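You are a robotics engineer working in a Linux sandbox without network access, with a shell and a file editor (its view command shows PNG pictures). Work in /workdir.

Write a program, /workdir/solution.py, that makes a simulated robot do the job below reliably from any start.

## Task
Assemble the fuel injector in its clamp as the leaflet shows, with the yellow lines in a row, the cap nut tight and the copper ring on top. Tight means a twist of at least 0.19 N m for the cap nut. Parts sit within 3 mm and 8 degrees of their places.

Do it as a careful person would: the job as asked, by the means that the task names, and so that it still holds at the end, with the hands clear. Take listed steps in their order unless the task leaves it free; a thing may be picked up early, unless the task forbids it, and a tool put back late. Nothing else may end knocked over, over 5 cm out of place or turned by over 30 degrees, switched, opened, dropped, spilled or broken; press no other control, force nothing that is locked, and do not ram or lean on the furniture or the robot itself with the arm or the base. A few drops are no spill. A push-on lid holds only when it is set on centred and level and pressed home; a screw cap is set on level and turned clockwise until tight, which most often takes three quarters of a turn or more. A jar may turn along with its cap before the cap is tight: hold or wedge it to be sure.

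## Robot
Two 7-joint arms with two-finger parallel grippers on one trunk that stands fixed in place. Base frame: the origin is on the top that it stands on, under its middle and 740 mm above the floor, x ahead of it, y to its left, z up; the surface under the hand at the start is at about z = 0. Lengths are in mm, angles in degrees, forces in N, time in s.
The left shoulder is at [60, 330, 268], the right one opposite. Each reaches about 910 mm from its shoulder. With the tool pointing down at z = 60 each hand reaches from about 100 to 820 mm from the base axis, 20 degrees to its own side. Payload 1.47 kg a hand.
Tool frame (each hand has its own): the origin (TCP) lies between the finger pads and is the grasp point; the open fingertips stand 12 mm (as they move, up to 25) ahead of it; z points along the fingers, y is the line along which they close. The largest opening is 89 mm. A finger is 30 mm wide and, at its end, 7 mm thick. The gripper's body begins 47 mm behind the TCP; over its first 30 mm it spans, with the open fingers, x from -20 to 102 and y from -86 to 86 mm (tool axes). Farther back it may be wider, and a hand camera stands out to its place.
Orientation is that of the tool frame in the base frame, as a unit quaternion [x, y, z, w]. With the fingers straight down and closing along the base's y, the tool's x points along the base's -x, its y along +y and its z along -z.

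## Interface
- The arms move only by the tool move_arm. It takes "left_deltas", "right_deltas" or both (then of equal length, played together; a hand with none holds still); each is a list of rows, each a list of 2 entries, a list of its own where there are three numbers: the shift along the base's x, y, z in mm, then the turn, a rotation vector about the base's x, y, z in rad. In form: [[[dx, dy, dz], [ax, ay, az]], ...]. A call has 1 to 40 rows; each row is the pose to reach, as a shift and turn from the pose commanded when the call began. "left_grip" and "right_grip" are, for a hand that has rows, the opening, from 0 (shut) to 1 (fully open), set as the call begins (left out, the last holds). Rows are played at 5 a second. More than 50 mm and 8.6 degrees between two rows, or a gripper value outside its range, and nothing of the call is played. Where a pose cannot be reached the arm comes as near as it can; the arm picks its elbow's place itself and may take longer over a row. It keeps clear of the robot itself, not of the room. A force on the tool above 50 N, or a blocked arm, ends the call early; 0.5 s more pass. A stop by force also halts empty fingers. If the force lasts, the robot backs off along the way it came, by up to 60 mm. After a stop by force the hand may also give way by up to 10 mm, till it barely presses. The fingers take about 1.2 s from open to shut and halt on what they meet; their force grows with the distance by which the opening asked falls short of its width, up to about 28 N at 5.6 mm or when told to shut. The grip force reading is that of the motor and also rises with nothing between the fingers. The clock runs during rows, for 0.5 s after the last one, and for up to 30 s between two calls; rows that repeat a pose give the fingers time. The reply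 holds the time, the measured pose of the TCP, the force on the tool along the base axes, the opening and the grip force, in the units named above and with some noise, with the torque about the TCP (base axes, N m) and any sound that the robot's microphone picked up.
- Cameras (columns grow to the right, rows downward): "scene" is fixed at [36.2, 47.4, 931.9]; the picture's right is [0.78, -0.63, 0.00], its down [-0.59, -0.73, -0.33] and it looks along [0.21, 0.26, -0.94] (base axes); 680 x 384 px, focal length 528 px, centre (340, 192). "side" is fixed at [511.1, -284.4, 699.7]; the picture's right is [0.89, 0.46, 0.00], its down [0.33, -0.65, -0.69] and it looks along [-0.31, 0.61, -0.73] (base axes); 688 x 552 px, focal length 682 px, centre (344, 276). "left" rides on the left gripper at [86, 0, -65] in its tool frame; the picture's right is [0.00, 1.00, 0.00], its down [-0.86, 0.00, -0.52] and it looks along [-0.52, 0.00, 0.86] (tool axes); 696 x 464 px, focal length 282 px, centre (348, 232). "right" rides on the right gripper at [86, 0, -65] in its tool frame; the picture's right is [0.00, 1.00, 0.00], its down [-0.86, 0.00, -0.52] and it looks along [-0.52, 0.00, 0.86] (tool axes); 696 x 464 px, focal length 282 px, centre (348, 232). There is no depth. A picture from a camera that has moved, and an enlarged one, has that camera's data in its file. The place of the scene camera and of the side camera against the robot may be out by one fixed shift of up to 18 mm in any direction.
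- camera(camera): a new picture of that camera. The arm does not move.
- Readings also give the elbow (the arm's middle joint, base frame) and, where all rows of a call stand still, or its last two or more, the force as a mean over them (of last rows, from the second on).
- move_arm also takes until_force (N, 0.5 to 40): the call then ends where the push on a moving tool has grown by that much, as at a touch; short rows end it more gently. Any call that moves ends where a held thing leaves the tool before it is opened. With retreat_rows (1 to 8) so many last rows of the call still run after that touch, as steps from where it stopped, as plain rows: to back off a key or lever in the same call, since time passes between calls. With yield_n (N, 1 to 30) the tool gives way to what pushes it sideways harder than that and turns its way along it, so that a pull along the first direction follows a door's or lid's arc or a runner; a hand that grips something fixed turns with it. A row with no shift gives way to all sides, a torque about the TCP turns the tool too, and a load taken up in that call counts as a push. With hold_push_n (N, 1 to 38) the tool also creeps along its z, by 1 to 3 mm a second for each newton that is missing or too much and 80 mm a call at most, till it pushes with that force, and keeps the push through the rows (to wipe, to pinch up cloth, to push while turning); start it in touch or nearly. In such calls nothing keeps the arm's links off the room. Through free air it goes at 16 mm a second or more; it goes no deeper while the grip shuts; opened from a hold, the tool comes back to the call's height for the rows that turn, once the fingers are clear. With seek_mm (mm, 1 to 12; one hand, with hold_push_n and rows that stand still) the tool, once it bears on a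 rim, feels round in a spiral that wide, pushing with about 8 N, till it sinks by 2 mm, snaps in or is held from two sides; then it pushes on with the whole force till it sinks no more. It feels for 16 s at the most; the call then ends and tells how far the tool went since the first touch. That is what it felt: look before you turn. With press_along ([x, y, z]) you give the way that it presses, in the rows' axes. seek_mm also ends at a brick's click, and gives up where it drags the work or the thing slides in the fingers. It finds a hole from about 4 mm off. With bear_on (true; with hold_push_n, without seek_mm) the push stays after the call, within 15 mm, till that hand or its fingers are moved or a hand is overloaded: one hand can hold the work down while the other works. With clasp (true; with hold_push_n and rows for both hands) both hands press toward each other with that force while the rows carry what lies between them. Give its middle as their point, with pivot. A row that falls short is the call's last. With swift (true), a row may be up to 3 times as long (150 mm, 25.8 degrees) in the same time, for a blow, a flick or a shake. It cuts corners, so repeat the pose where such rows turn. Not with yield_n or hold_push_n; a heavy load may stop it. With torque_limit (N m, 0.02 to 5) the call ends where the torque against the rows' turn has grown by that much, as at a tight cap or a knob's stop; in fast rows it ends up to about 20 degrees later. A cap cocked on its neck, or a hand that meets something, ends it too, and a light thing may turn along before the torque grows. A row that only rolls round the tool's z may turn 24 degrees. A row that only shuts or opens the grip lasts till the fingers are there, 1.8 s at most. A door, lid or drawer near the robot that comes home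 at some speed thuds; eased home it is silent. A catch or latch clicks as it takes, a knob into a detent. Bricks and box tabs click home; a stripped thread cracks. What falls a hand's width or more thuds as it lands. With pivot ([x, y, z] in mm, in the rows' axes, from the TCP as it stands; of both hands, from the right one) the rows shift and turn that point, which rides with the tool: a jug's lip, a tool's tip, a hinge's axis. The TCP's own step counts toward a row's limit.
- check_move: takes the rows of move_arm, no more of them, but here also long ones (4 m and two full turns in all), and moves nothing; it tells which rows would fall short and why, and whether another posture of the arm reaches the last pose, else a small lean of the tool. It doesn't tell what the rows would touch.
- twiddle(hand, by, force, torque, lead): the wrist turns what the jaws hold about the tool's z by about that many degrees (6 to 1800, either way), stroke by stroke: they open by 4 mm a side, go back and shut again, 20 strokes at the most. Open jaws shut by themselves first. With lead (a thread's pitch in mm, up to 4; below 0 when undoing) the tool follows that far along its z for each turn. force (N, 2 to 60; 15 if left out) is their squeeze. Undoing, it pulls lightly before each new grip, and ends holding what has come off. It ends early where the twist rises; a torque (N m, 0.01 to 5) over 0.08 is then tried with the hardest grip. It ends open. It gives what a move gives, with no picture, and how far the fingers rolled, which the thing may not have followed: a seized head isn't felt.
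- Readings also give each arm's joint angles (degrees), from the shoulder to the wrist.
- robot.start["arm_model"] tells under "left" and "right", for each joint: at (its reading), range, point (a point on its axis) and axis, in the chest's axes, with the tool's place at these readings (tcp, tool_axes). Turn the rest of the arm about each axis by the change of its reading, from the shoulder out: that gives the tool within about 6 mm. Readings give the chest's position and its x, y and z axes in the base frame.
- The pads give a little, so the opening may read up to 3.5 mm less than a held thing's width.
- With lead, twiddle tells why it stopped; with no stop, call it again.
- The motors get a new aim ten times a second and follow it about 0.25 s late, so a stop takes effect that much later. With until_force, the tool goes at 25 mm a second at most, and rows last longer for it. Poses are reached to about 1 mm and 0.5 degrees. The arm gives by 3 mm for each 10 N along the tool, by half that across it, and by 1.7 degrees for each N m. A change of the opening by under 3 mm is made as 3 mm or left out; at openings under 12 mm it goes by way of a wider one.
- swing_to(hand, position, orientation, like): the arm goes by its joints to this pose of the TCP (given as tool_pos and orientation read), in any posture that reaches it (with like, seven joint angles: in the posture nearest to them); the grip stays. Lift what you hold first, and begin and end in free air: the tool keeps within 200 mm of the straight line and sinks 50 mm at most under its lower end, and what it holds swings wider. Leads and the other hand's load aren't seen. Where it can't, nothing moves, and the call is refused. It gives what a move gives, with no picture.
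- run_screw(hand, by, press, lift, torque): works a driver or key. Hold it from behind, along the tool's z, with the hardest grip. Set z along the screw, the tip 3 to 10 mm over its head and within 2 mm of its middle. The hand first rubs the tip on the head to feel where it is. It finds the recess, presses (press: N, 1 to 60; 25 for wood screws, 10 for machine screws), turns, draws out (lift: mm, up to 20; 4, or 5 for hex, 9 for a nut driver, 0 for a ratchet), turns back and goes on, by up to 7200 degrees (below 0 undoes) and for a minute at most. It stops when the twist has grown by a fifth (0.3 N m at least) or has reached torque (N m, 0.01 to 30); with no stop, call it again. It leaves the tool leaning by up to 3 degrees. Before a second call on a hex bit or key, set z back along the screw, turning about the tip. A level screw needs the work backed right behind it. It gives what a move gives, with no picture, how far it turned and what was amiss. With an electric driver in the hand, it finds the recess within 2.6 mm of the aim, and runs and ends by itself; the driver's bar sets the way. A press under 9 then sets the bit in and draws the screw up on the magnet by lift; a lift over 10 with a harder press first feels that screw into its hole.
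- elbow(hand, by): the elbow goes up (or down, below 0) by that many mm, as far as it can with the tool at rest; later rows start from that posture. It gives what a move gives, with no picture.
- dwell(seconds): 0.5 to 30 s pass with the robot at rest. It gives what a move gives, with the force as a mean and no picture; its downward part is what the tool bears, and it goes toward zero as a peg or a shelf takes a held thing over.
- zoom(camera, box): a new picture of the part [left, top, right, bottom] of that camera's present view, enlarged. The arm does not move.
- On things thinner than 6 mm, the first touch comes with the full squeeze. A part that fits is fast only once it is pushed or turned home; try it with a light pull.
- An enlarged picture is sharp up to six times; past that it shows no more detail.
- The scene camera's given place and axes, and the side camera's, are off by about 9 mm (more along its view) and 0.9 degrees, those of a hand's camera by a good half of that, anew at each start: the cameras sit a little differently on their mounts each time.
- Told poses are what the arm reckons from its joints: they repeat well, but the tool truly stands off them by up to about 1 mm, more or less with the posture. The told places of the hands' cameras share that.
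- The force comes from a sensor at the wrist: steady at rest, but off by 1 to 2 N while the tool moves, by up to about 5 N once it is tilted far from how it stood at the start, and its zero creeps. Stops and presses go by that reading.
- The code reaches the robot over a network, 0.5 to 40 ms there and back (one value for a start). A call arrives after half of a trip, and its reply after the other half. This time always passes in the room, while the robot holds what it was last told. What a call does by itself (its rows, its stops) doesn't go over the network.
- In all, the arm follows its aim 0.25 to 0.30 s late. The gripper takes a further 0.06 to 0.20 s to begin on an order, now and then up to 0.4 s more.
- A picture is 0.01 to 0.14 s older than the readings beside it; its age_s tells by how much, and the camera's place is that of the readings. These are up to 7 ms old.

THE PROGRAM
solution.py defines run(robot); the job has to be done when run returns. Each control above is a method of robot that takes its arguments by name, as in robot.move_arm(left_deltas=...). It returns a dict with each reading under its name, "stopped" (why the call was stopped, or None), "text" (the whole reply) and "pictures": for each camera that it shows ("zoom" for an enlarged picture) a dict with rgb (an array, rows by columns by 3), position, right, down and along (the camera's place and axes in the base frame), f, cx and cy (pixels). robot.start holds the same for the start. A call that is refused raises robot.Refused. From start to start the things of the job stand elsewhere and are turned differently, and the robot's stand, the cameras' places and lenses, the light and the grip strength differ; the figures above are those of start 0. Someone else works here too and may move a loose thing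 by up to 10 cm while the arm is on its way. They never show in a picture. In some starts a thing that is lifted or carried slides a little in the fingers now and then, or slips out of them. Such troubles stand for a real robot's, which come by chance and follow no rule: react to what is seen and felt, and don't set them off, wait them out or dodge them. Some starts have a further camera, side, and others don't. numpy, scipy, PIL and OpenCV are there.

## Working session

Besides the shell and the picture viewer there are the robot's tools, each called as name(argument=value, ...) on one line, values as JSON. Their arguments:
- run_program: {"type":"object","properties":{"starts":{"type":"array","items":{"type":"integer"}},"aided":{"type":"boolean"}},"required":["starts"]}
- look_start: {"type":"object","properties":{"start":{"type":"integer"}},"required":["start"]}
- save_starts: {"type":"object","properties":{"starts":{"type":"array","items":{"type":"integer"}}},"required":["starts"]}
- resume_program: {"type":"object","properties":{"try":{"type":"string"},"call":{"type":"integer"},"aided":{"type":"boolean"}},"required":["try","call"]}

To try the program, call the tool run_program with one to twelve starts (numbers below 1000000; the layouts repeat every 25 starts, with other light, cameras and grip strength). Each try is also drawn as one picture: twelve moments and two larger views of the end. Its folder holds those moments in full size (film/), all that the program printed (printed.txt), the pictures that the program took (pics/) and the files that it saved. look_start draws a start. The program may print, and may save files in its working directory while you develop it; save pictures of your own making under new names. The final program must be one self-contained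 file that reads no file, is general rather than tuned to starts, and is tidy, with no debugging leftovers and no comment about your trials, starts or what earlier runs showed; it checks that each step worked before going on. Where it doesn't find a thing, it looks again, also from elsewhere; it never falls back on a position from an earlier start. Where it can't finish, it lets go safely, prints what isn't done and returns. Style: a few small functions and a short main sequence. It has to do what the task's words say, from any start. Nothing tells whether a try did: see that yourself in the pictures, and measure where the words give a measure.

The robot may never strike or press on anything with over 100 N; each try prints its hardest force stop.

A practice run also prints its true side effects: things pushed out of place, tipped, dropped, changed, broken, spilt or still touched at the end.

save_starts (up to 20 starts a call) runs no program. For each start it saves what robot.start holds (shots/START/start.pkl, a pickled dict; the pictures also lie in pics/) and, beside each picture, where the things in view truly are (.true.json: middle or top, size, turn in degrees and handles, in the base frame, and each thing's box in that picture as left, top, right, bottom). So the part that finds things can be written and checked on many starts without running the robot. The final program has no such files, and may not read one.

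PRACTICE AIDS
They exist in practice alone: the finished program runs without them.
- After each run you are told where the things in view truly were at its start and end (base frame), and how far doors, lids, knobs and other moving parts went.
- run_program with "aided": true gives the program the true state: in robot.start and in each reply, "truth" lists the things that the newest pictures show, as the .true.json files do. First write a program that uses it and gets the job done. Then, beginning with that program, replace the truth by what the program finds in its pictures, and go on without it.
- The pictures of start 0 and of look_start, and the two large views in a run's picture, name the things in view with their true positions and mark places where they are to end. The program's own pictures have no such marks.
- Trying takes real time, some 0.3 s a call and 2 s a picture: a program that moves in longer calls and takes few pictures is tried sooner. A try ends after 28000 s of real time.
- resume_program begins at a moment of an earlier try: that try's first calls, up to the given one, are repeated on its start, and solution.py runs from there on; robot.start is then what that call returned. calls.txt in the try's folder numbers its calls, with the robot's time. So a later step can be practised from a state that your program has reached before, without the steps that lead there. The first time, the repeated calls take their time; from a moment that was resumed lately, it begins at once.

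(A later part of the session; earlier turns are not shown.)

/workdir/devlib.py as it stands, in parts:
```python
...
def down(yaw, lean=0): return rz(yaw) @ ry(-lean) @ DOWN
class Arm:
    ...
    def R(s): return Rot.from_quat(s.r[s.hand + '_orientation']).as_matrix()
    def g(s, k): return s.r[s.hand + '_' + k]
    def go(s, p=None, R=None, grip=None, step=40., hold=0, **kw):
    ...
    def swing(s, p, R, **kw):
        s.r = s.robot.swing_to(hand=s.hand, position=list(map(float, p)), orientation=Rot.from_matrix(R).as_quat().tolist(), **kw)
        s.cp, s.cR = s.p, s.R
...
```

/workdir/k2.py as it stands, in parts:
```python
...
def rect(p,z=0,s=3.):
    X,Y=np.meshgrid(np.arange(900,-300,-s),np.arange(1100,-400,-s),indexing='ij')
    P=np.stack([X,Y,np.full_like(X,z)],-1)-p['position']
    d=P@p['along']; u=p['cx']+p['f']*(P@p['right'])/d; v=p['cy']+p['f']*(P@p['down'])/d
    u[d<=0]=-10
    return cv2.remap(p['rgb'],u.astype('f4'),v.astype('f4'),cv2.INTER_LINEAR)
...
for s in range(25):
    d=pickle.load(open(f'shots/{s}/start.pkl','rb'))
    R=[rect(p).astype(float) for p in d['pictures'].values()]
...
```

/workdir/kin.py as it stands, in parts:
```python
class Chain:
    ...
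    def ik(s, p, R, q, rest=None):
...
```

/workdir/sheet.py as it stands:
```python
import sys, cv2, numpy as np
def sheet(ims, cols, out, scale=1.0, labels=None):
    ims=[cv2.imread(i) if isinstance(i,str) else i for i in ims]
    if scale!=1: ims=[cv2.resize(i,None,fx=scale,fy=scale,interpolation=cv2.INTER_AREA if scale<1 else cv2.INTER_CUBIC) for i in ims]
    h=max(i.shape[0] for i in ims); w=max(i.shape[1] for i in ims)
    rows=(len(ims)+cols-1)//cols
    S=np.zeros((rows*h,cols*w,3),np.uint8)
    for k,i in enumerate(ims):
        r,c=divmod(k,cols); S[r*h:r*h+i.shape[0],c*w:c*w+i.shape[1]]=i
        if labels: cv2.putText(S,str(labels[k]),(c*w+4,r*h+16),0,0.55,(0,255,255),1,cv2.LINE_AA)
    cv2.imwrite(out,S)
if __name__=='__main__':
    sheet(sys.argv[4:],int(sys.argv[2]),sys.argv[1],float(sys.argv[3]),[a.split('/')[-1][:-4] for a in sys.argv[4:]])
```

View /workdir/v/a.png

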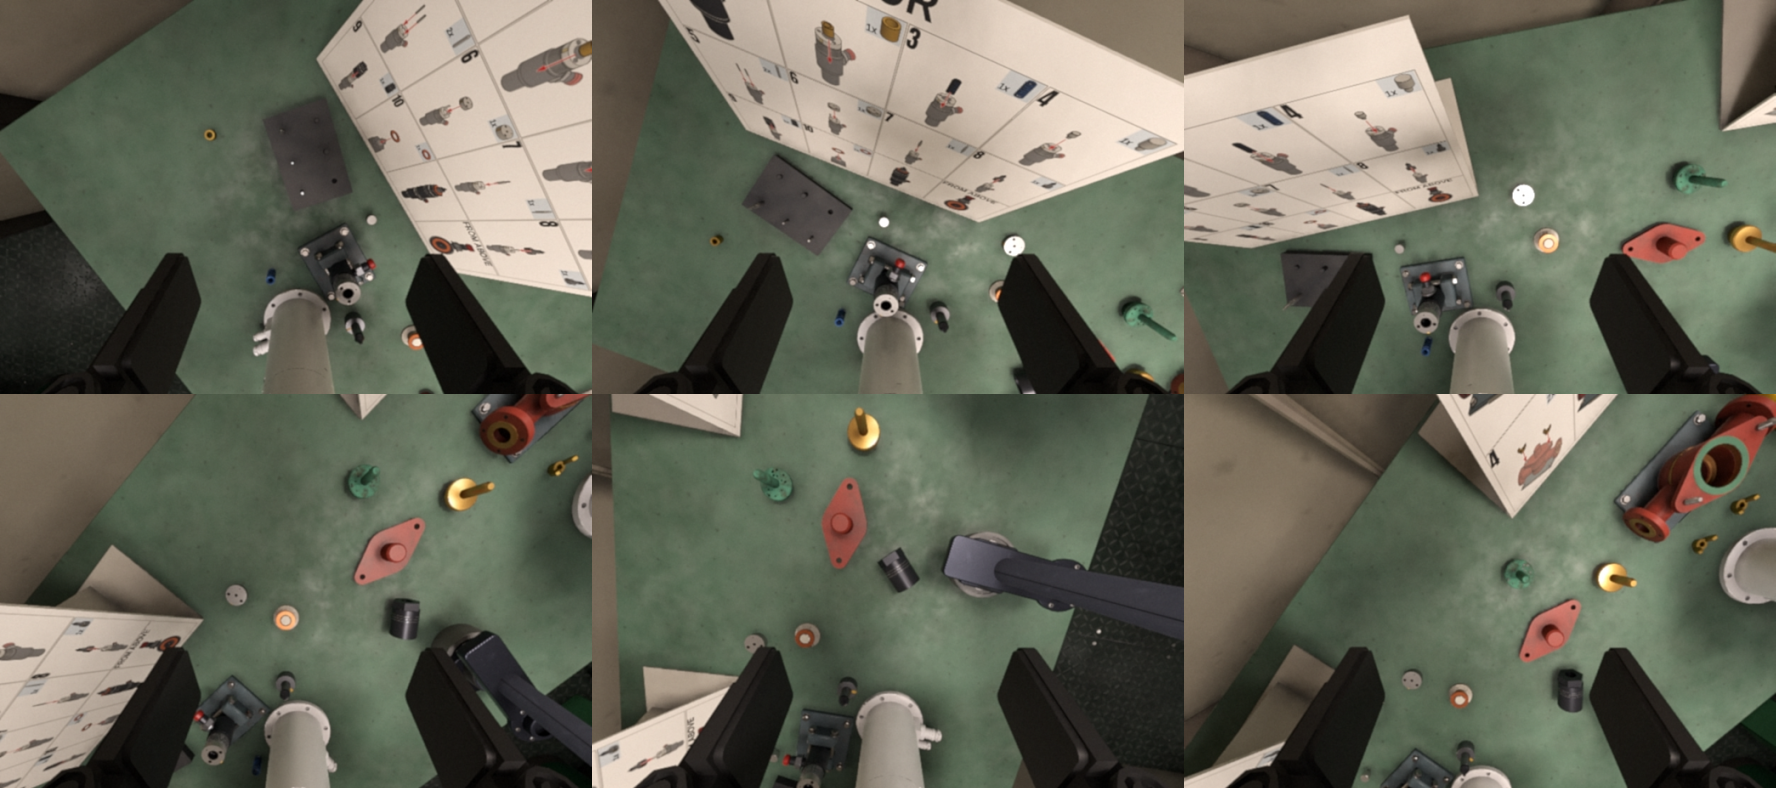

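run_program(starts=[13])

```text
start 13: the program ran to its end; ended at 101 s after 124 calls; force stops 0; side effects: none; picture: runs/009_start13/film.png
truly, at the start (base frame, mm): spacer sleeve middle [474.0, 467.0, 23.0], turned 30.0 degrees; spring middle [501.0, 422.0, 16.0], turned -168.0 degrees; thrust piece middle [373.0, 132.0, 10.0], turned -76.0 degrees; dowel pin middle [417.0, 465.0, 19.0], turned -106.0 degrees; dowel pin middle [403.0, 417.0, 19.0], turned -106.0 degrees; stop disc middle [254.0, 259.0, 6.0], turned 176.0 degrees; nozzle needle middle [431.0, 513.0, 31.0], turned -106.0 degrees; nozzle middle [190.0, 332.0, 30.0], turned 77.0 degrees; copper ring middle [172.0, 161.0, 18.0], turned -66.0 degrees; cap nut middle [254.0, 147.0, 22.0], turned 17.0 degrees; parts holder middle [444.0, 457.0, 14.0], turned -106.0 degrees; injector leaflet middle [621.0, 224.0, 133.0], turned -103.0 degrees; ring peg middle [172.0, 161.0, 11.0], turned -66.0 degrees; valve bonnet middle [280.0, -152.0, 23.0], turned -103.0 degrees
truly, at the end (base frame, mm): spacer sleeve middle [474.0, 467.0, 23.0], turned 30.0 degrees; spring middle [501.0, 422.0, 16.0], turned -168.0 degrees; thrust piece middle [373.0, 132.0, 10.0], turned -76.0 degrees; dowel pin middle [417.0, 465.0, 19.0], turned -106.0 degrees; dowel pin middle [403.0, 417.0, 19.0], turned -106.0 degrees; stop disc middle [254.0, 259.0, 6.0], turned 176.0 degrees; nozzle needle middle [431.0, 513.0, 31.0], turned -106.0 degrees; nozzle middle [190.0, 332.0, 30.0], turned 77.0 degrees; copper ring middle [172.0, 161.0, 18.0], turned -66.0 degrees; cap nut middle [254.0, 147.0, 22.0], turned 17.0 degrees; ring peg middle [172.0, 161.0, 11.0], turned -66.0 degrees; parts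 holder middle [444.0, 457.0, 14.0], turned -106.0 degrees; injector leaflet middle [621.0, 224.0, 133.0], turned -103.0 degrees; valve leaflet middle [478.0, -515.0, 133.0], turned -103.0 degrees; new disc middle [240.0, -282.0, 37.0], turned -103.0 degrees
```

```bash
cd /workdir; python3 -c "
import pickle,numpy as np
np.set_printoptions(precision=2,suppress=True,linewidth=200)
log=pickle.load(open('runs/009_start13/log.pkl','rb'))
p0=log[0][1]
for ax in 'xyz':
    i='xyz'.index(ax); print(ax,' '.join('%.2f>%.1f'%((c-p0)[i],(p-p0)[i]) for t,c,p,w,q in log if t==ax))
for t,c,p,w,q in log[:16]+log[85:]: print(t,c-p0,p-c,w,q if t in 'sx' else '')
"
```

```text
x 0.25>-0.1 0.50>-0.1 0.75>0.6 1.00>0.6 1.25>1.4 1.50>1.3 1.75>1.3 2.00>1.3 2.25>1.3 2.50>2.5 2.75>1.4 3.00>1.4 3.25>3.1 3.50>3.0 3.25>3.0 3.00>3.0 2.75>2.4 2.50>1.7 2.25>1.7 2.00>1.7 1.75>1.7 1.50>1.7 1.25>1.7 1.00>0.9 0.75>0.9 0.50>0.1 0.25>0.2 0.00>0.2
y 0.25>-0.1 0.50>-0.1 0.75>-0.1 1.00>1.2 1.25>1.2 1.50>1.2 1.75>1.2 2.00>1.2 2.25>1.2 2.50>1.2 2.75>2.8 3.00>2.7 3.25>2.7 3.50>2.7 3.25>2.7 3.00>2.7 2.75>2.7 2.50>2.7 2.25>1.1 2.00>1.2 1.75>1.2 1.50>1.2 1.25>1.2 1.00>1.2 0.75>1.2 0.50>1.2 0.25>-0.2 0.00>-0.2
z 0.25>0.6 0.50>0.4 0.75>0.5 1.00>0.5 1.25>0.5 1.50>1.4 1.75>1.3 2.00>1.3 2.25>1.3 2.50>1.3 2.75>2.5 3.00>2.4 3.25>2.4 3.50>2.4 3.25>2.4 3.00>2.4 2.75>2.4 2.50>2.4 2.25>2.4 2.00>1.3 1.75>1.5 1.50>1.5 1.25>1.5 1.00>1.5 0.75>0.2 0.50>0.3 0.25>0.3 0.00>0.3
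s [0. 0. 0.] [-0.2 -0.7  0.2] [ 0.35  0.08 -0.21] [7.4, -47.4, 0.1, 159.6, -0.2, 67.9, -2.7]
x [0.25 0.   0.  ] [-0.35 -0.5   0.3 ] [ 0.35  0.08 -0.1 ] [7.3, -47.4, 0.1, 159.6, -0.2, 67.9, -2.6]
x [0.5 0.  0. ] [-0.6 -0.5  0.2] [ 0.35  0.08 -0.1 ] [7.3, -47.4, 0.1, 159.6, -0.2, 67.9, -2.6]
x [0.75 0.   0.  ] [-0.15  0.7   0.3 ] [ 0.24  0.09 -0.1 ] [7.2, -47.2, 0.0, 159.5, -0.3, 67.8, -2.8]
x [1. 0. 0.] [-0.4  0.6  0.3] [ 0.35  0.08 -0.1 ] [7.2, -47.2, 0.0, 159.5, -0.3, 67.8, -2.8]
x [1.25 0.   0.  ] [ 0.15 -0.2   0.3 ] [ 0.35  0.08 -0.1 ] [7.3, -47.0, 0.1, 159.4, -0.2, 67.7, -2.7]
x [1.5 0.  0. ] [-0.2 -0.1  0.2] [ 0.35  0.08 -0.1 ] [7.3, -47.0, 0.1, 159.5, -0.2, 67.7, -2.7]
x [1.75 0.   0.  ] [-0.45 -0.1   0.2 ] [ 0.35  0.08 -0.1 ] [7.3, -47.0, 0.1, 159.5, -0.2, 67.7, -2.7]
x [2. 0. 0.] [-0.7 -0.1  0.2] [ 0.35  0.08 -0.1 ] [7.3, -47.0, 0.1, 159.5, -0.2, 67.7, -2.7]
x [2.25 0.   0.  ] [-0.95 -0.1   0.2 ] [ 0.35  0.08 -0.1 ] [7.3, -47.0, 0.1, 159.5, -0.2, 67.7, -2.7]
x [2.5 0.  0. ] [ 0.  -0.2 -0.1] [ 0.25  0.21 -0.1 ] [7.3, -46.7, 0.0, 159.3, -0.2, 67.5, -2.7]
x [2.75 0.   0.  ] [-1.35 -0.2   0.  ] [ 0.35  0.08 -0.1 ] [7.3, -46.9, 0.1, 159.4, -0.2, 67.6, -2.7]
x [3. 0. 0.] [-1.6 -0.2  0. ] [ 0.35  0.08 -0.1 ] [7.3, -46.9, 0.1, 159.4, -0.2, 67.6, -2.7]
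x [3.25 0.   0.  ] [-0.15 -0.2   0.  ] [ 0.24  0.09 -0.1 ] [7.2, -46.5, 0.0, 159.2, -0.2, 67.4, -2.7]
x [3.5 0.  0. ] [-0.5 -0.3 -0.1] [ 0.35  0.08 -0.1 ] [7.3, -46.5, 0.0, 159.2, -0.2, 67.4, -2.7]
x [3.25 0.   0.  ] [-0.25 -0.3  -0.1 ] [ 0.35  0.08 -0.1 ] [7.3, -46.5, 0.0, 159.2, -0.2, 67.4, -2.7]
v [ 0.  0. -2.] [ 0.1 -0.3  0. ] [ 0.36  0.2  -0.1 ] 
v [ 0.  0. -4.] [ 0.1 -0.5  0.1] [ 0.35  0.08 -0.1 ] 
v [ 0.  0. -6.] [ 0.3 -0.3 -0.4] [ 0.35  0.08 -0.1 ] 
v [ 0.  0. -8.] [-0.3  0.5 -0.6] [ 0.24  0.09 -0.1 ] 
v [  0.   0. -10.] [-0.3  0.4  0.3] [ 0.35  0.08 -0.1 ] 
v [  0.   0. -12.] [0.1 0.1 0. ] [ 0.25  0.21 -0.1 ] 
v [  0.   0. -14.] [ 0.5  0.2 -0.1] [ 0.35  0.08 -0.1 ] 
v [  0.   0. -16.] [ 0.1 -0.5 -0.4] [ 0.35  0.08 -0.1 ] 
v [  0.   0. -18.] [-0.1 -0.7  0.5] [ 0.35  0.08 -0.1 ] 
v [  0.   0. -20.] [-0.1 -0.2  0. ] [ 0.25  0.21 -0.1 ] 
v [0. 0. 0.] [-0.5  0.4 -0.3] [ 0.24  0.09 -0.1 ] 
v [ 0.  0. -5.] [-0.2  0.3  0.1] [ 0.35  0.08 -0.1 ] 
v [  0.   0. -10.] [ 0.1  0.2 -0.3] [ 0.25  0.21 -0.1 ] 
v [  0.   0. -15.] [0.4 0.  0.1] [ 0.35  0.08 -0.1 ] 
v [  0.   0. -20.] [ 0.  -0.7 -0.4] [ 0.36  0.2  -0.1 ] 
v [0. 0. 0.] [-0.4  0.1 -0.7] [ 0.35  0.08 -0.1 ] 
v [  0.   0. -20.] [-0.3 -0.4 -0.2] [ 0.01  0.11 -0.1 ] 
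v [0. 0. 0.] [-0.8 -0.2  0.4] [-0.01 -0.11 -0.1 ] 
v [  0.   0. -20.] [ 0.3 -0.1  0.6] [ 0.01  0.11 -0.1 ] 
d [  0.25   0.   -20.  ] [-0.15 -0.1  -0.3 ] [ 0.01  0.11 -0.1 ] 
d [  0.5   0.  -20. ] [-0.1  0.   0.4] [ 0.   0.  -0.1] 
d [  0.75   0.   -20.  ] [-0.05 -0.1   0.5 ] [ 0.01  0.11 -0.1 ] 
d [  1.   0. -20.] [-0.6  0.   0. ] [ 0.01  0.11 -0.1 ] 
d [  1.25   0.   -20.  ] [-0.15  0.3   0.3 ] [ 0.   0.  -0.1] 
d [  1.5   0.  -20. ] [-0.3  0.2  0.4] [ 0.01  0.11 -0.1 ] 
d [  1.75   0.   -20.  ] [-0.25  0.1   0.4 ] [ 0.   0.  -0.1] 
d [  2.   0. -20.] [-0.3  0.  -0.2] [ 0.01  0.11 -0.1 ] 
w [  2.   0. -20.] [-0.4  0.  -0.1] [ 0.   0.  -0.1] 
w [  2.   0. -20.] [-0.4  0.  -0.1] [ 0.   0.  -0.1] 
w [  2.   0. -20.] [-0.4  0.  -0.1] [ 0.   0.  -0.1] 
```

```bash
cd /workdir; cat > t.py <<'EOF'
def polar(base, az, r, z): return np.array([base[0]+r*np.cos(np.radians(az)), base[1]+r*np.sin(np.radians(az)), z])
def run(robot):
    L = Arm(robot, 'left'); C=Chain(robot.start,'left'); Rr=Arm(robot,'right'); CR=Chain(robot.start,'right')
    p=polar(CR.point[0],-20,280,420); q,ok=CR.ik(p,down(160),np.radians([-20,-20,0,150,0,40,0]))
    Rr.swing(p,down(160),like=np.degrees(q).tolist())
    p=np.array([300,300,200.]);R=down(170);q,ok=C.ik(p,R,np.radians([0,-20,0,150,0,40,0]))
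    L.swing(p,R,like=np.degrees(q).tolist()); L.cp=p; L.cR=R
    log=[]
    def rec(tag): log.append((tag,L.cp.copy(),L.p,Rot.from_matrix(L.R@L.cR.T).as_rotvec(degrees=True),L.g('joint angles')))
    rng=np.random.default_rng(0)
    for i in range(150):
        L.go(p+np.r_[rng.uniform(-2,2,2),0]); rec('r')
    for i in range(25):
        L.go(p+[0,0,10]); L.go(p); rec('same')
    for i in range(25):
        L.go(p+[0,0,10]); L.go(p,step=1,until_force=5); rec('slow')
    for i in range(25):
        L.go(p+[0,0,10]); L.go(p,hold=5); rec('hold')
    pickle.dump(log,open('log.pkl','wb'))
EOF
cat devlib.py kin.py t.py > solution.py
```

```text
(no output)
```

run_program(starts=[13])

```text
start 13: the program ran to its end; ended at 302 s after 302 calls; force stops 0; side effects: none; picture: runs/010_start13/film.png
truly, at the start (base frame, mm): spacer sleeve middle [474.0, 467.0, 23.0], turned 30.0 degrees; spring middle [501.0, 422.0, 16.0], turned -168.0 degrees; thrust piece middle [373.0, 132.0, 10.0], turned -76.0 degrees; dowel pin middle [417.0, 465.0, 19.0], turned -106.0 degrees; dowel pin middle [403.0, 417.0, 19.0], turned -106.0 degrees; stop disc middle [254.0, 259.0, 6.0], turned 176.0 degrees; nozzle needle middle [431.0, 513.0, 31.0], turned -106.0 degrees; nozzle middle [190.0, 332.0, 30.0], turned 77.0 degrees; copper ring middle [172.0, 161.0, 18.0], turned -66.0 degrees; cap nut middle [254.0, 147.0, 22.0], turned 17.0 degrees; parts holder middle [444.0, 457.0, 14.0], turned -106.0 degrees; injector leaflet middle [621.0, 224.0, 133.0], turned -103.0 degrees; ring peg middle [172.0, 161.0, 11.0], turned -66.0 degrees; valve bonnet middle [280.0, -152.0, 23.0], turned -103.0 degrees
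truly, at the end (base frame, mm): spacer sleeve middle [474.0, 467.0, 23.0], turned 30.0 degrees; spring middle [501.0, 422.0, 16.0], turned -168.0 degrees; thrust piece middle [373.0, 132.0, 10.0], turned -76.0 degrees; dowel pin middle [417.0, 465.0, 19.0], turned -106.0 degrees; dowel pin middle [403.0, 417.0, 19.0], turned -106.0 degrees; stop disc middle [254.0, 259.0, 6.0], turned 176.0 degrees; nozzle needle middle [431.0, 513.0, 31.0], turned -106.0 degrees; nozzle middle [190.0, 332.0, 30.0], turned 77.0 degrees; copper ring middle [172.0, 161.0, 18.0], turned -66.0 degrees; cap nut middle [254.0, 147.0, 22.0], turned 17.0 degrees; ring peg middle [172.0, 161.0, 11.0], turned -66.0 degrees; parts holder middle [444.0, 457.0, 14.0], turned -106.0 degrees; injector leaflet middle [621.0, 224.0, 133.0], turned -103.0 degrees; valve leaflet middle [478.0, -515.0, 133.0], turned -103.0 degrees; new disc middle [240.0, -282.0, 37.0], turned -103.0 degrees
```

```bash
cd /workdir; python3 -c "
import pickle,numpy as np,cv2
np.set_printoptions(precision=2,suppress=True,linewidth=200)
log=pickle.load(open('runs/010_start13/log.pkl','rb'))
p0=np.array([300,300,200])
im=np.full((700,700,3),255,np.uint8)
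f=lambda p:(int(350+(p-p0)[0]*120),int(350-(p-p0)[1]*120))
for t,c,p,w,q in log:
    if t=='r': cv2.line(im,f(c),f(p),(180,180,180),1); cv2.circle(im,f(c),2,(255,0,0),-1); cv2.circle(im,f(p),4,(0,0,255),-1)
cv2.imwrite('v/a.png',im)
for tag in ('r','same','slow','hold'):
    e=np.array([p-c for t,c,p,w,q in log if t==tag]); w=np.array([w for t,c,p,w,q in log if t==tag]); print(tag,e.mean(0),e.std(0),w.mean(0),w.std(0))
    if tag!='r': print(e[:14].T)
"
```

```text
r [-0.19  0.61 -0.18] [0.31 0.45 0.29] [0.22 0.05 0.13] [0.04 0.06 0.  ]
same [-0.3   1.2  -0.05] [0.22 0.14 0.27] [0.22 0.1  0.13] [0.04 0.   0.  ]
[[-0.1 -0.7 -0.8 -0.2 -0.3 -0.6 -0.3 -0.1 -0.1  0.  -0.1 -0.1 -0.3 -0.6]
 [ 1.   1.1  1.1  1.2  1.1  1.1  1.1  1.1  1.4  1.4  1.3  1.4  1.4  1.5]
 [-0.3 -0.2 -0.4  0.2  0.2  0.   0.  -0.1  0.1  0.2  0.1  0.  -0.1 -0.2]]
slow [-0.29  1.08 -0.01] [0.18 0.21 0.28] [0.24 0.09 0.13] [0. 0. 0.]
[[-0.6 -0.8 -0.2 -0.6 -0.4 -0.3 -0.3 -0.2 -0.1 -0.3 -0.2 -0.2 -0.3 -0.2]
 [ 0.5  0.9  0.7  1.   0.9  1.1  1.1  1.1  1.2  1.2  1.3  1.1  1.4  1.2]
 [-0.5 -0.3  0.4  0.2 -0.4  0.1  0.   0.  -0.1  0.  -0.2  0.3  0.   0.3]]
hold [-0.34  1.1  -0.01] [0.13 0.19 0.29] [0.23 0.   0.13] [0.   0.05 0.  ]
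[[-0.4 -0.2 -0.3 -0.4 -0.6 -0.4 -0.4 -0.1 -0.3  0.  -0.4 -0.2 -0.3 -0.5]
 [ 1.   0.9  0.9  1.2  0.9  1.   1.3  1.4  1.4  1.1  1.4  1.3  1.4  1.4]
 [-0.6 -0.3 -0.3  0.3  0.   0.3  0.   0.5 -0.5 -0.1 -0.3 -0.3  0.4  0.5]]
```

View /workdir/v/a.png

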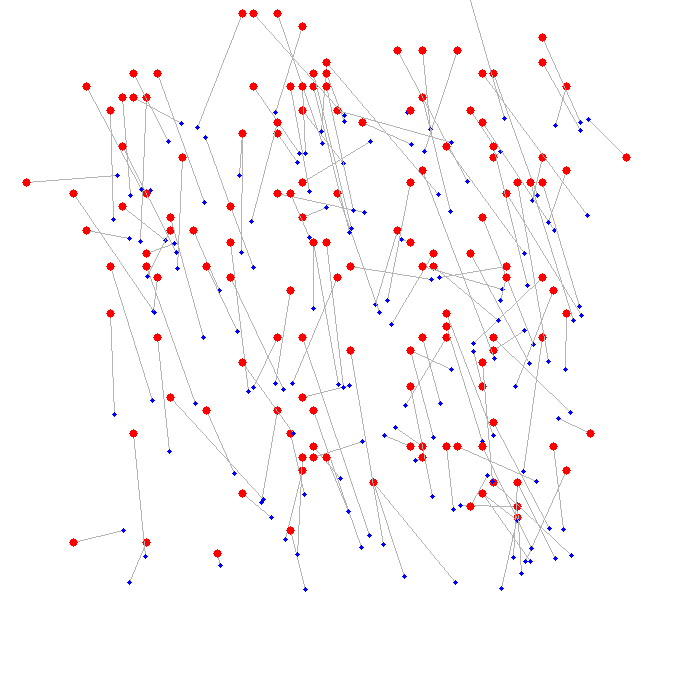

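```bash
cd /workdir
mkdir -p src; cat > src/a_geom.py <<'EOF'
import cv2
import numpy as np
from scipy import ndimage
from scipy.optimize import least_squares
from scipy.spatial.transform import Rotation

EX, EY, EZ = np.eye(3)


def unit(v):
    return v / (np.linalg.norm(v, axis=-1, keepdims=True) + 1e-9)


def turn(axis, degrees):
    return Rotation.from_rotvec(np.multiply(axis, degrees), degrees=True).as_matrix()


def heading(v):
    return np.degrees(np.arctan2(v[1], v[0]))


def wrap(degrees):
    return (degrees + 180) % 360 - 180


def frame(position, axes=np.eye(3)):
    """A pose as a 4 x 4 matrix."""
    pose = np.eye(4)
    pose[:3, :3], pose[:3, 3] = axes, position
    return pose


def carry(pose, points):
    return np.asarray(points) @ pose[:3, :3].T + pose[:3, 3]


def nudged(pose, step):
    """The pose shifted by step[:3] (mm) and turned by step[3:] (degrees), both in the outer axes."""
    return frame(pose[:3, 3] + step[:3], turn(np.asarray(step[3:], float), 1) @ pose[:3, :3])


def raised(pose, height):
    return nudged(pose, [0, 0, height, 0, 0, 0])
EOF
cat > src/c_see.py <<'EOF'
class Shape:
    """A turned part: its profile of (radius, height) corners, from the foot round the outside to the
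    top, and the holes (x, y, radius) in its top face."""

    def __init__(self, profile, holes=()):
        self.profile = np.array(profile, float)
        self.radius, self.height = self.profile.max(0)
        sides = np.diff(self.profile, axis=0)
        normals = unit(sides[:, ::-1] * [1, -1])
        rims = []
        for (r, z), before, after in zip(self.profile[1:-1], normals, normals[1:]):
            if before[0] * after[1] - before[1] * after[0] > 0.3:
                rims.append(self.circle(0, 0, z, r, before, after))
        rims += [self.circle(x, y, self.height, r, (0, 1), (0, 1)) for x, y, r in holes]
        self.rim = np.concatenate(rims, axis=1)
        self.limb = np.array([(*(start + side * t), side[0] / side[1])
                              for start, side in zip(self.profile, sides) if side[1] > max(2, 2 * abs(side[0]))
                              for t in np.linspace(0.15, 0.85, int(np.clip(side[1] / 1.5, 3, 14)))]).reshape(-1, 3)

    @staticmethod
    def circle(x, y, z, r, *faces):
        a = np.linspace(0, 2 * np.pi, int(12 + 1.5 * r), endpoint=False)
        out = np.stack([np.cos(a), np.sin(a), 0 * a], 1)
        return np.array([[x, y, z] + r * out, np.cross(EZ, out), *(nr * out + nz * EZ for nr, nz in faces)])

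    def edges(self, eye):
        """Points on the edges seen from each eye (part axes), their directions and whether they show."""
        points, along, face_a, face_b = self.rim
        sight = eye[:, None] - points
        shows = np.maximum((sight * face_a).sum(-1), (sight * face_b).sum(-1)) > 0
        points, along = (np.broadcast_to(a, sight.shape) for a in (points, along))
        r, z, slope = self.limb.T[..., None]
        level = eye[:, None] * [1, 1, 0]
        sine = r / np.maximum(np.linalg.norm(level, axis=-1, keepdims=True), 1e-6)
        for side in (1, -1):
            out = unit(level) * sine + side * np.cross(EZ, unit(level)) * np.sqrt(np.clip(1 - sine ** 2, 0, 1))
            points = np.concatenate([points, r * out + z * EZ], 1)
            along = np.concatenate([along, EZ + slope * out], 1)
            shows = np.concatenate([shows, sine[..., 0] < 0.7], 1)
        return points, along, shows


class View:
    """A picture of the hand camera; mount is the camera's error on the hand, shared by all views."""

    def __init__(self, picture, mount):
        self.rgb = picture["rgb"].astype(np.float32)
        self.told = frame(picture["position"], np.array([picture[k] for k in ("right", "down", "along")]).T)
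        self.lens = np.array([[picture["f"], 0, picture["cx"]], [0, picture["f"], picture["cy"]], [0, 0, 1]])
        self.mount = mount
        self.tone = cv2.GaussianBlur(np.sqrt(self.rgb + 4), (0, 0), 0.8)
        gx, gy = (cv2.Sobel(self.tone, -1, *d) / 8 for d in ((1, 0), (0, 1)))
        doubled = np.dstack([(gx * gx - gy * gy).sum(-1), 2 * (gx * gy).sum(-1)])
        self.grain = doubled / (np.linalg.norm(doubled, axis=-1, keepdims=True) + 0.1)

    @property
    def pose(self):
        return self.told @ nudged(np.eye(4), self.mount)

    def matrix(self, pose=np.eye(4)):
        return self.lens @ (np.linalg.inv(self.pose) @ pose)[:3]

    def project(self, points, pose=np.eye(4)):
        m = self.matrix(pose)
        q = points @ m[:, :3].T + m[:, 3]
        return q[..., :2] / np.maximum(q[..., 2:], 1) - 0.5

    def scale(self, point):
        """Pixels per mm at that point."""
        return self.lens[0, 0] / max(1.0, (point - self.pose[:3, 3]) @ self.pose[:3, 2])

    def outline(self, shape, pose, shifts=np.zeros((1, 3))):
        """The shape's edges at the pose, moved by each of the shifts: points, pixels, normals, weights."""
        shifts = shifts @ pose[:3, :3]
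        eye = carry(np.linalg.inv(pose), self.pose[:3, 3])
        points, along, shows = shape.edges(eye - shifts)
        points = points + shifts[:, None]
        pixels = self.project(points, pose)
        step = self.project(points + along, pose) - pixels
        return points, pixels, unit(step)[..., ::-1] * [1, -1], shows


def sample(image, pixels):
    """The image's values at the pixels (rows x columns x 2), zero outside it."""
    return cv2.remap(image, np.ascontiguousarray(pixels, np.float32), None, cv2.INTER_LINEAR)


def likeness(shape, pose, shifts, views, blur):
    """For each shift of the pose: how well the pictures' edges follow the shape, in the best views."""
    scores = []
    for view in views:
        _, pixels, normals, shows = view.outline(shape, pose, shifts)
        sigma = float(np.clip(blur * view.scale(pose[:3, 3] + shifts.mean(0)), 0.5, 12))
        grain = sample(cv2.GaussianBlur(view.grain, (0, 0), sigma), pixels)
        nx, ny = np.moveaxis(normals, -1, 0)
        agree = grain[..., 0] * (nx * nx - ny * ny) + grain[..., 1] * 2 * nx * ny
        scores.append((agree * shows).sum(1) / np.maximum(shows.sum(1), 1))
    return np.sort(scores, axis=0)[-3:].mean(0)


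def match_edges(view, shape, pose, reach):
    """Pairs the shape's edge points with the picture's edges within reach (mm) of them."""
    points, pixels, normals, shows = (a[0] for a in view.outline(shape, pose))
    shows = shows & (pixels > 2).all(1) & (pixels < np.array(view.rgb.shape[1::-1]) - 3).all(1)
    scale = view.scale(pose[:3, 3])
    span = max(2.5, reach * scale)
    offsets = np.arange(-np.ceil(span) - 2, np.ceil(span) + 2.1, 0.5)
    line = sample(view.tone, pixels[:, None] + offsets[:, None] * normals[:, None])
    slope = np.linalg.norm(ndimage.gaussian_filter1d(line, 1.5, axis=1, order=1), axis=-1) * 2
    peak = (slope[:, 1:-1] >= slope[:, :-2]) & (slope[:, 1:-1] >= slope[:, 2:])
    best = (peak * np.sqrt(slope[:, 1:-1]) * np.exp(-(offsets[1:-1] / span) ** 2)).argmax(1) + 1
    a, b, c = (slope[np.arange(len(best)), best + i] for i in (-1, 0, 1))
    offset = offsets[best] + 0.25 * (a - c) / np.minimum(a - 2 * b + c, -1e-6)
    weight = np.clip((b - 0.06) / 0.25, 0, 1) * (np.abs(offset) < span + 1)
    return points[shows], (pixels + offset[:, None] * normals)[shows], normals[shows] / scale, weight[shows]


def fit(shape, pose, views, free, reaches=(2, 1, 0.6, 0.4), calibrate=False):
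    """Moves the pose along the free steps till the shape's edges lie on those in the views; with calibrate
    also the camera's mount. Gives the pose and the share of the edges that was found."""
    free, mount = np.array(free, float), views[0].mount
    for reach in reaches:
        pairs = [match_edges(view, shape, pose, reach) for view in views]
        weights = np.concatenate([p[3] for p in pairs])
        if weights.sum() < 6:
            return pose, 0.0

        def misses(x):
            if calibrate:
                mount[:] = x[len(free):]
            moved = nudged(pose, x[:len(free)] @ free)
            return np.concatenate([((view.project(points, moved) - pixels) * normals).sum(1)
                                   for view, (points, pixels, normals, _) in zip(views, pairs)])

        start = np.r_[np.zeros(len(free)), mount if calibrate else []]
        x = least_squares(lambda x: np.r_[misses(x) * weights, 0.01 * (x - start)], start, loss="cauchy",
                          f_scale=reach / 4, diff_step=None, max_nfev=12).x
        errors, pose = misses(x), nudged(pose, x[:len(free)] @ free)
    return pose, float(np.mean((weights > 0.1) * (np.abs(errors) < 0.6 * reaches[-1])))
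EOF
cat > dev.py <<'EOF'
import glob, pickle, json, sys, time
def load(names):
    g=globals()
    for f in sorted(glob.glob('/workdir/src/*.py')):
        if f.split('/')[-1][0] in names: exec(compile(open(f).read(),f,'exec'),g)
    np.set_printoptions(precision=2,suppress=True,linewidth=200)
from sheet import sheet
def truth(s):
    T={}
    for c in ('scene','left','right','side'):
        try: L=json.load(open(f'/workdir/shots/{s%25}/pics/000_{c}.true.json'))['things']
        except FileNotFoundError: continue
        for t in L: T[(t['name'],tuple(t['centre']))]=t
    return list(T.values())
def draw(view,items,gamma=0.75):
    im=np.ascontiguousarray(((view.rgb/255)**gamma*255).astype(np.uint8)[...,::-1])
    for shape,pose in items:
        _,px,n,sh=view.outline(shape,pose)
        for u in px[0][sh[0]]:
            if abs(u).max()<3000: cv2.circle(im,(int(u[0]*16),int(u[1]*16)),14,(0,0,255),-1,cv2.LINE_AA,4)
    return im
EOF
cat > e1.py <<'EOF'
import dev; dev.load('ac'); from dev import *
BODY=Shape([(0,0),(17.5,0),(17.5,0.1),(8.3,0.1),(8.3,-5)],[(3.9,11.8,2.8),(3.9,-11.8,2.8)])
TOP=Shape([(0,0),(17.5,0),(17.5,0.1),(8.3,0.1),(8.3,-5)])
for s in (5,13):
    mount=np.zeros(6)
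    views=[View(p,mount) for p in pickle.load(open(f'runs/008_start{s}/survey.pkl','rb'))]
    g=np.mgrid[100:450:3,150:550:3,108:109].reshape(3,-1).T.astype(float)
    t=time.time(); sc=likeness(TOP,np.eye(4),g,views,1.0); i=np.argsort(-sc)
    print(time.time()-t, g[i[0]],sc[i[0]], [ (g[j],sc[j].round(2)) for j in i if np.linalg.norm(g[j]-g[i[0]])>12][:2])
    p=frame(g[i[0]])
    p2,q=fit(TOP,p,views,np.eye(6)[:2],(5,3,2,2),True); print(p2[:3,3],q,mount)
EOF
python3 e1.py
```

```text
3.091717481613159 [175. 402. 108.] 0.756114384485287 [(array([268., 174., 108.]), np.float64(0.27)), (array([349., 294., 108.]), np.float64(0.26))]
[171.3  400.48 108.  ] 0.7569832402234636 [ 0.13 10.39  8.41  0.26 -0.01  0.34]
2.7739436626434326 [346. 258. 108.] 0.603827889367996 [(array([292., 189., 108.]), np.float64(0.29)), (array([295., 192., 108.]), np.float64(0.29))]
[347.28 252.91 108.  ] 0.6520833333333333 [-5.53 16.6  -9.31  2.73  0.9   0.18]
```

```bash
cd /workdir; cat > e2.py <<'EOF'
import dev; dev.load('ac'); from dev import *
def chroma(rgb):
    l=np.log(cv2.GaussianBlur(rgb,(0,0),1.0)+3)
    return l[...,[0,2]]-l[...,1:2]
ims=[]
for s in (5,13):
    views=[View(p,np.zeros(6)) for p in pickle.load(open(f'runs/008_start{s}/survey.pkl','rb'))]
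    c=np.array([chroma(v.rgb) for v in views]); lum=np.array([v.rgb[...,1] for v in views])
    g=-c.mean(-1); ok=lum>40
    sel=ok&(g>np.percentile(g[ok],60)); t=np.median(c[sel],0); print(s,t,[np.median(ci[si],0) for ci,si in zip(c,sel)],[np.median(l[si]) for l,si in zip(lum,sel)])
    wh=lum>170; print('white',np.median(c[wh],0))
    for k in (1,3):
        d=c[k]-t
        ims+= [views[k].rgb[...,::-1].astype(np.uint8), np.clip(np.dstack([128+d[...,1]*300,np.linalg.norm(d,axis=-1)*600,128+d[...,0]*300]),0,255).astype(np.uint8),((np.linalg.norm(d,axis=-1)<0.14)*255).astype(np.uint8)[...,None].repeat(3,2)]
sheet(ims[3:],3,'v/a.png',0.75)
# colour of table vs. white over all start pictures of the hand cameras
for s in range(25):
    d=pickle.load(open(f'shots/{s}/start.pkl','rb')); o=[]
    for cam in ('left','right'):
        rgb=d['pictures'][cam]['rgb'].astype('f4'); c=chroma(rgb); g=-c.mean(-1); ok=rgb[...,1]>40
        sel=ok&(g>np.percentile(g[ok],75)); t=np.median(c[sel],0)
        o+=[t,int(np.median(rgb[...,1][sel])), round(float((rgb-cv2.GaussianBlur(rgb,(0,0),1.5))[sel].std()),1)]
    print(s,*o,end=' | ' if s%2==0 else '\n')
EOF
python3 e2.py
```

```text
5 [-0.14 -0.21] [array([-0.14, -0.21], dtype=float32), array([-0.14, -0.21], dtype=float32), array([-0.14, -0.2 ], dtype=float32), array([-0.14, -0.21], dtype=float32), array([-0.14, -0.21], dtype=float32), array([-0.14, -0.21], dtype=float32)] [np.float32(94.0), np.float32(96.0), np.float32(108.0), np.float32(95.0), np.float32(103.0), np.float32(99.0)]
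white [ 0.08 -0.08]
13 [-0.24 -0.12] [array([-0.24, -0.12], dtype=float32), array([-0.24, -0.12], dtype=float32), array([-0.24, -0.12], dtype=float32), array([-0.24, -0.12], dtype=float32), array([-0.24, -0.12], dtype=float32), array([-0.24, -0.12], dtype=float32)] [np.float32(85.0), np.float32(83.0), np.float32(92.0), np.float32(90.0), np.float32(97.0), np.float32(105.0)]
white [-0.   -0.01]
0 [-0.14 -0.27] 76 1.1 [-0.18 -0.25] 66 2.1 | 1 [-0.24 -0.18] 76 1.3 [-0.25 -0.18] 71 1.9
2 [-0.17 -0.22] 67 2.7 [-0.17 -0.23] 70 1.4 | 3 [-0.19 -0.16] 68 1.7 [-0.25 -0.12] 89 2.6
4 [-0.14 -0.26] 92 2.5 [-0.24 -0.21] 75 1.4 | 5 [-0.14 -0.21] 82 1.6 [-0.08 -0.25] 94 2.3
6 [-0.12 -0.26] 84 1.4 [-0.13 -0.29] 83 3.2 | 7 [-0.21 -0.17] 102 3.1 [-0.16 -0.17] 112 4.7
8 [-0.19 -0.18] 66 2.7 [-0.24 -0.17] 75 2.1 | 9 [-0.17 -0.26] 73 1.6 [-0.18 -0.26] 74 2.2
10 [-0.17 -0.2 ] 85 1.9 [-0.21 -0.18] 90 3.3 | 11 [-0.14 -0.23] 88 1.7 [-0.27 -0.16] 81 2.5
12 [-0.14 -0.22] 74 2.3 [-0.16 -0.22] 98 3.2 | 13 [-0.25 -0.13] 80 1.2 [-0.21 -0.15] 75 2.1
14 [-0.2  -0.24] 63 0.9 [-0.2  -0.23] 60 1.8 | 15 [-0.13 -0.26] 80 1.3 [-0.19 -0.23] 76 2.5
16 [-0.2  -0.24] 94 2.1 [-0.21 -0.23] 84 1.2 | 17 [-0.15 -0.2 ] 72 1.2 [-0.15 -0.22] 66 2.0
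18 [-0.14 -0.25] 90 2.0 [-0.13 -0.23] 99 2.9 | 19 [-0.16 -0.24] 75 1.5 [-0.13 -0.24] 87 2.8
20 [-0.12 -0.28] 95 3.2 [-0.14 -0.28] 99 2.8 | 21 [-0.2 -0.2] 75 1.6 [-0.23 -0.2 ] 76 1.9
22 [-0.12 -0.27] 69 1.6 [-0.17 -0.27] 91 2.8 | 23 [-0.17 -0.21] 65 2.0 [-0.18 -0.22] 71 1.1
24 [-0.09 -0.29] 88 2.9 [-0.14 -0.26] 66 1.5 | 
```

View /workdir/v/a.png

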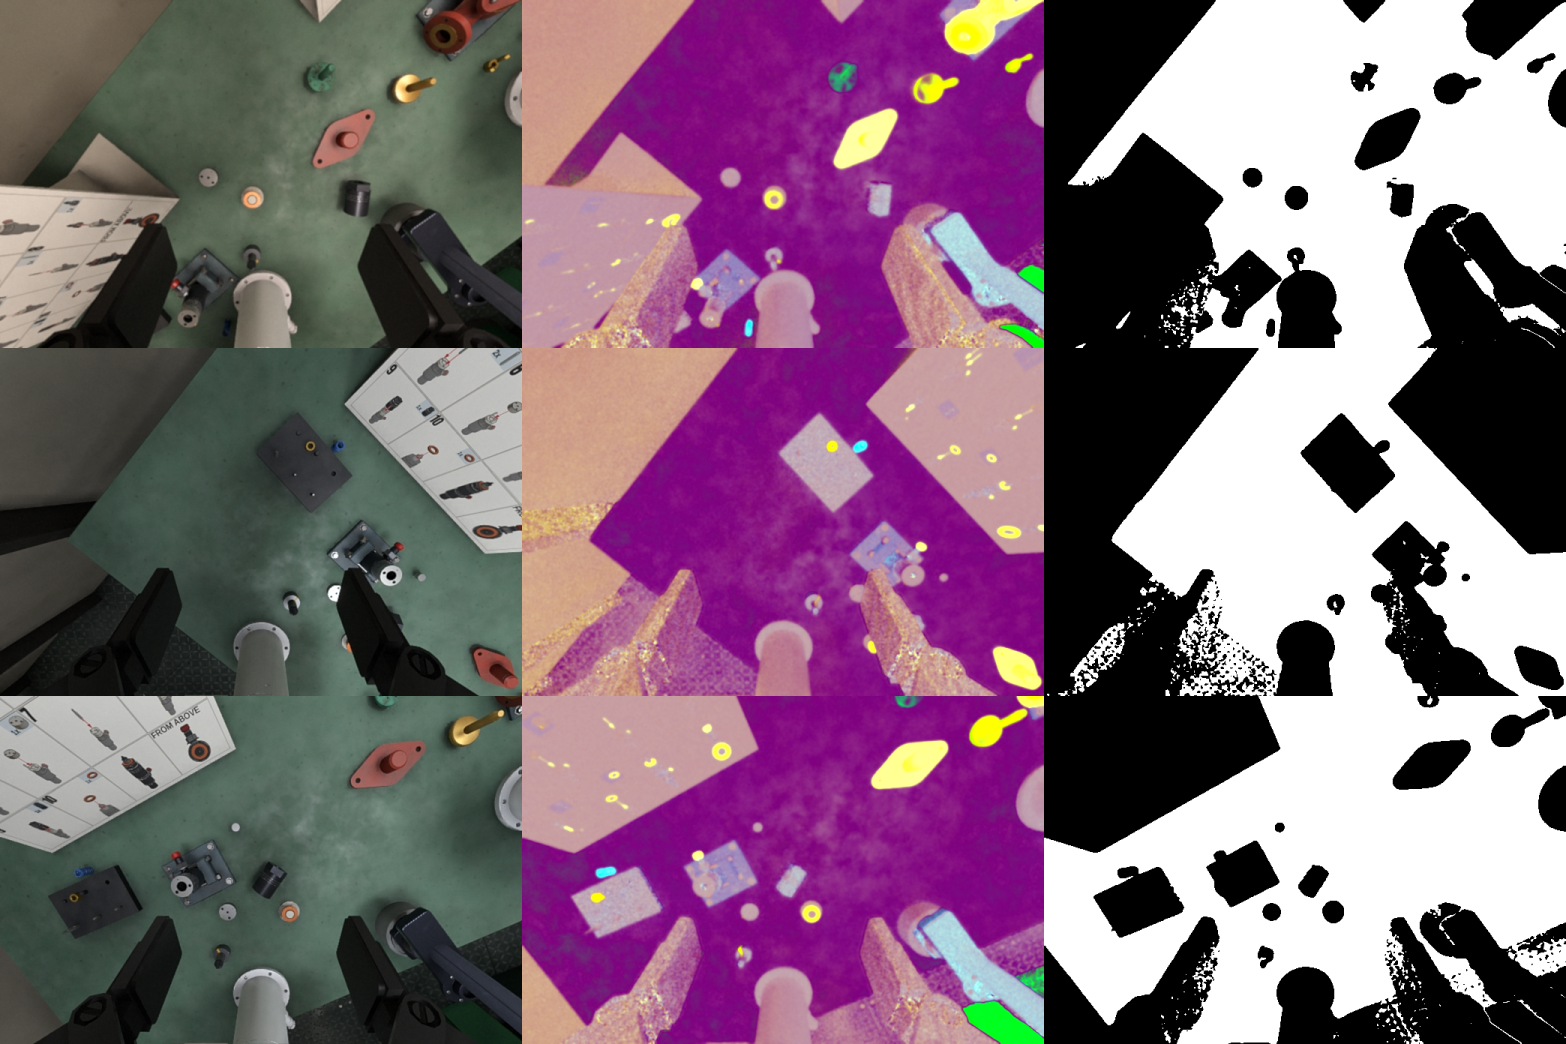

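```bash
cd /workdir; cat > src/d_hand.py <<'EOF'
class Trouble(Exception):
    """A step that did not go as planned."""


def tool_axes(side, lean=0.0):
    """Fingers down with the camera toward the heading side; lean tips them toward the camera."""
    return turn(EZ, side) @ turn(EY, -lean) @ np.diag([1.0, -1, -1])


def between(a, b):
    """The shift and turn that take pose a to pose b."""
    return np.r_[b[:3, 3] - a[:3, 3], Rotation.from_matrix(b[:3, :3] @ a[:3, :3].T).as_rotvec(degrees=True)]


def steps(poses, shift, angle):
    """The poses after the first, with more put in so that no step is longer than shift or angle."""
    out = []
    for a, b in zip(poses, poses[1:]):
        way = between(a, b)
        n = int(max(np.linalg.norm(way[:3]) / shift, np.linalg.norm(way[3:]) / angle)) + 1
        out += [nudged(a, way * i / n) for i in range(1, n + 1)]
    return out


class Hand:
    """One arm: its readings, moves and camera."""

    def __init__(self, robot, name):
        self.robot, self.name, self.reply = robot, name, robot.start
        self.shoulder = np.add(robot.start["arm_model"][name]["point"][0], robot.start["chest position"])
        self.mount = np.zeros(6)
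        self.aim = self.pose

    def read(self, what):
        return self.reply[f"{self.name}_{what}"]

    @property
    def pose(self):
        return frame(self.read("tool_pos"), Rotation.from_quat(self.read("orientation")).as_matrix())

    def around(self, bearing, radius, height):
        return self.shoulder * [1, 1, 0] + turn(EZ, bearing) @ [radius, 0, height]

    def rows(self, poses):
        ways = [between(self.aim, pose) for pose in poses]
        return {f"{self.name}_deltas": [[w[:3].tolist(), np.radians(w[3:]).tolist()] for w in ways]}

    def play(self, poses, **options):
        """One call of move_arm; true if the last pose was reached."""
        self.reply = self.robot.move_arm(**self.rows(poses), **options)
        miss = between(self.pose, poses[-1])
        reached = not self.reply["stopped"] and np.linalg.norm(miss[:3]) < 3 and np.linalg.norm(miss[3:]) < 2
        self.aim = poses[-1] if reached else self.pose
        return reached

    def move(self, *poses, pace=40, **options):
        """Goes straight through the poses; true if it got to the last."""
        way = steps([self.aim, *poses], pace, 8)
        return all(self.play(way[i:i + 20], **options) for i in range(0, len(way), 20))

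    def grip(self, width):
        self.play([self.aim], **{f"{self.name}_grip": min(1.0, width / 89)})
        return self.read("gripper_width")

    def swing(self, pose):
        """Goes by the joints to the pose, with the elbow up and the wrist unwound."""
        bearing = heading(pose[:3, 3] - self.shoulder)
        spin = wrap(heading(pose[:3, 0]) - bearing)
        like = [-bearing, -30, 0, 145, 0, 60, spin] if self.name == "left" else [bearing, -30, 0, 145, 0, 60, -spin]
        self.reply = self.robot.swing_to(hand=self.name, position=pose[:3, 3].tolist(), like=like,
                                         orientation=Rotation.from_matrix(pose[:3, :3]).as_quat().tolist())
        self.aim = self.pose

    def look(self, point=None, width=0.0):
        """A picture: the whole view, or about width mm around the point."""
        if point is None:
            return View(self.robot.camera(camera=self.name)["pictures"][self.name], self.mount)
        whole = self.robot.start["pictures"][self.name]
        size = np.array(whole["rgb"].shape[1::-1])
        seen = carry(np.linalg.inv(nudged_own(self.pose @ CAMERA, self.mount)), point)
        half = size / 2 * np.clip(width * whole["f"] / seen[2] / size[1], 1 / 6, 1)
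        middle = np.clip([whole["cx"], whole["cy"]] + whole["f"] * seen[:2] / seen[2], half, size - half)
        box = np.rint(np.r_[middle - half, middle + half]).astype(int).tolist()
        return View(self.robot.zoom(camera=self.name, box=box)["pictures"]["zoom"], self.mount)
EOF
sed -i 's/nudged_own(self.pose @ CAMERA, self.mount)/self.pose @ CAMERA @ nudged(np.eye(4), self.mount)/' src/d_hand.py
cat > src/b_const.py <<'EOF'
CAMERA = frame([86, 0, -65], np.array([[0, 1, 0], [-0.8566, 0, -0.516], [-0.516, 0, 0.8566]]).T)
EOF
cat > t.py <<'EOF'
import pickle
def raw(v): return dict(rgb=v.rgb.astype(np.uint8),position=v.told[:3,3],right=v.told[:3,0],down=v.told[:3,1],along=v.told[:3,2],f=v.lens[0,0],cx=v.lens[0,2],cy=v.lens[1,2])
def run(robot):
    L=Hand(robot,'left'); R=Hand(robot,'right'); out={}
    def shot(tag,h,*a): out.setdefault(tag,[]).append((raw(h.look(*a)),L.pose,R.pose,L.read('gripper_width'),L.read('joint angles')))
    R.swing(frame([300,-330,300],tool_axes(0)))
    R.swing(frame([300,-300,230],tool_axes(-90,-55))); print(R.read('joint angles'))
    L.swing(frame([330,250,300],tool_axes(0)))
    L.move(frame([330,250,200],tool_axes(0)))
    shot('hand',R,np.array([330,250,350]),420)
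    L.move(frame([330,250,200],tool_axes(-90))); shot('hand',R,np.array([330,250,350]),420)
    L.grip(25); shot('hand',R,np.array([330,250,260]),200)
    L.grip(89)
    body=np.array([297,205,108.])
    for side,lean,h in [(-150,0,90),(-110,0,90),(-70,0,90),(-30,0,90),(10,0,90),(50,0,90),(90,0,90),(90,0,160),(10,0,160),(-70,0,160),(-70,0,50),(-70,25,100),(-70,-15,120),(10,25,100),(10,-15,120)]:
        A=tool_axes(side,lean); ok=L.move(frame(body-A[:,2]*h,A)); shot('body',L,body,60)
    shot('side',R,body-[0,0,40],130)
    L.swing(frame([330,250,300],tool_axes(0)))
    for n,p,sides in [('sleeve',[420,277,7],(-100,90)),('spring',[311,501,16],(90,0)),('pins',[290,390,25],(70,0,-80)),('thrust',[203,150,10],(-60,30)),('nozzle',[130,230,30],(-90,-30)),('nut',[108,109,22],(-110,-40,20)),('disc',[250,86,6],(20,-90)),('ring',[268,-50,18],(-120,0)),('clamp',[297,205,20],(-120,-30,60))]:
        for s in sides:
            A=tool_axes(s); p=np.array(p,float); g=p+[0,0,130 if n!='clamp' else 200]+A[:,0]*(70 if n=='nozzle' else 10)
            L.swing(frame(g*[1,1,0]+[0,0,300],A)); L.move(frame(g,A)); shot(n,L,p,{'pins':130,'nut':100,'nozzle':90,'clamp':190}.get(n,60)); L.move(raised(L.aim,300-g[2]))
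    pickle.dump(out,open('data.pkl','wb'))
EOF
cat src/*.py t.py > solution.py
```

```text
(no output)
```

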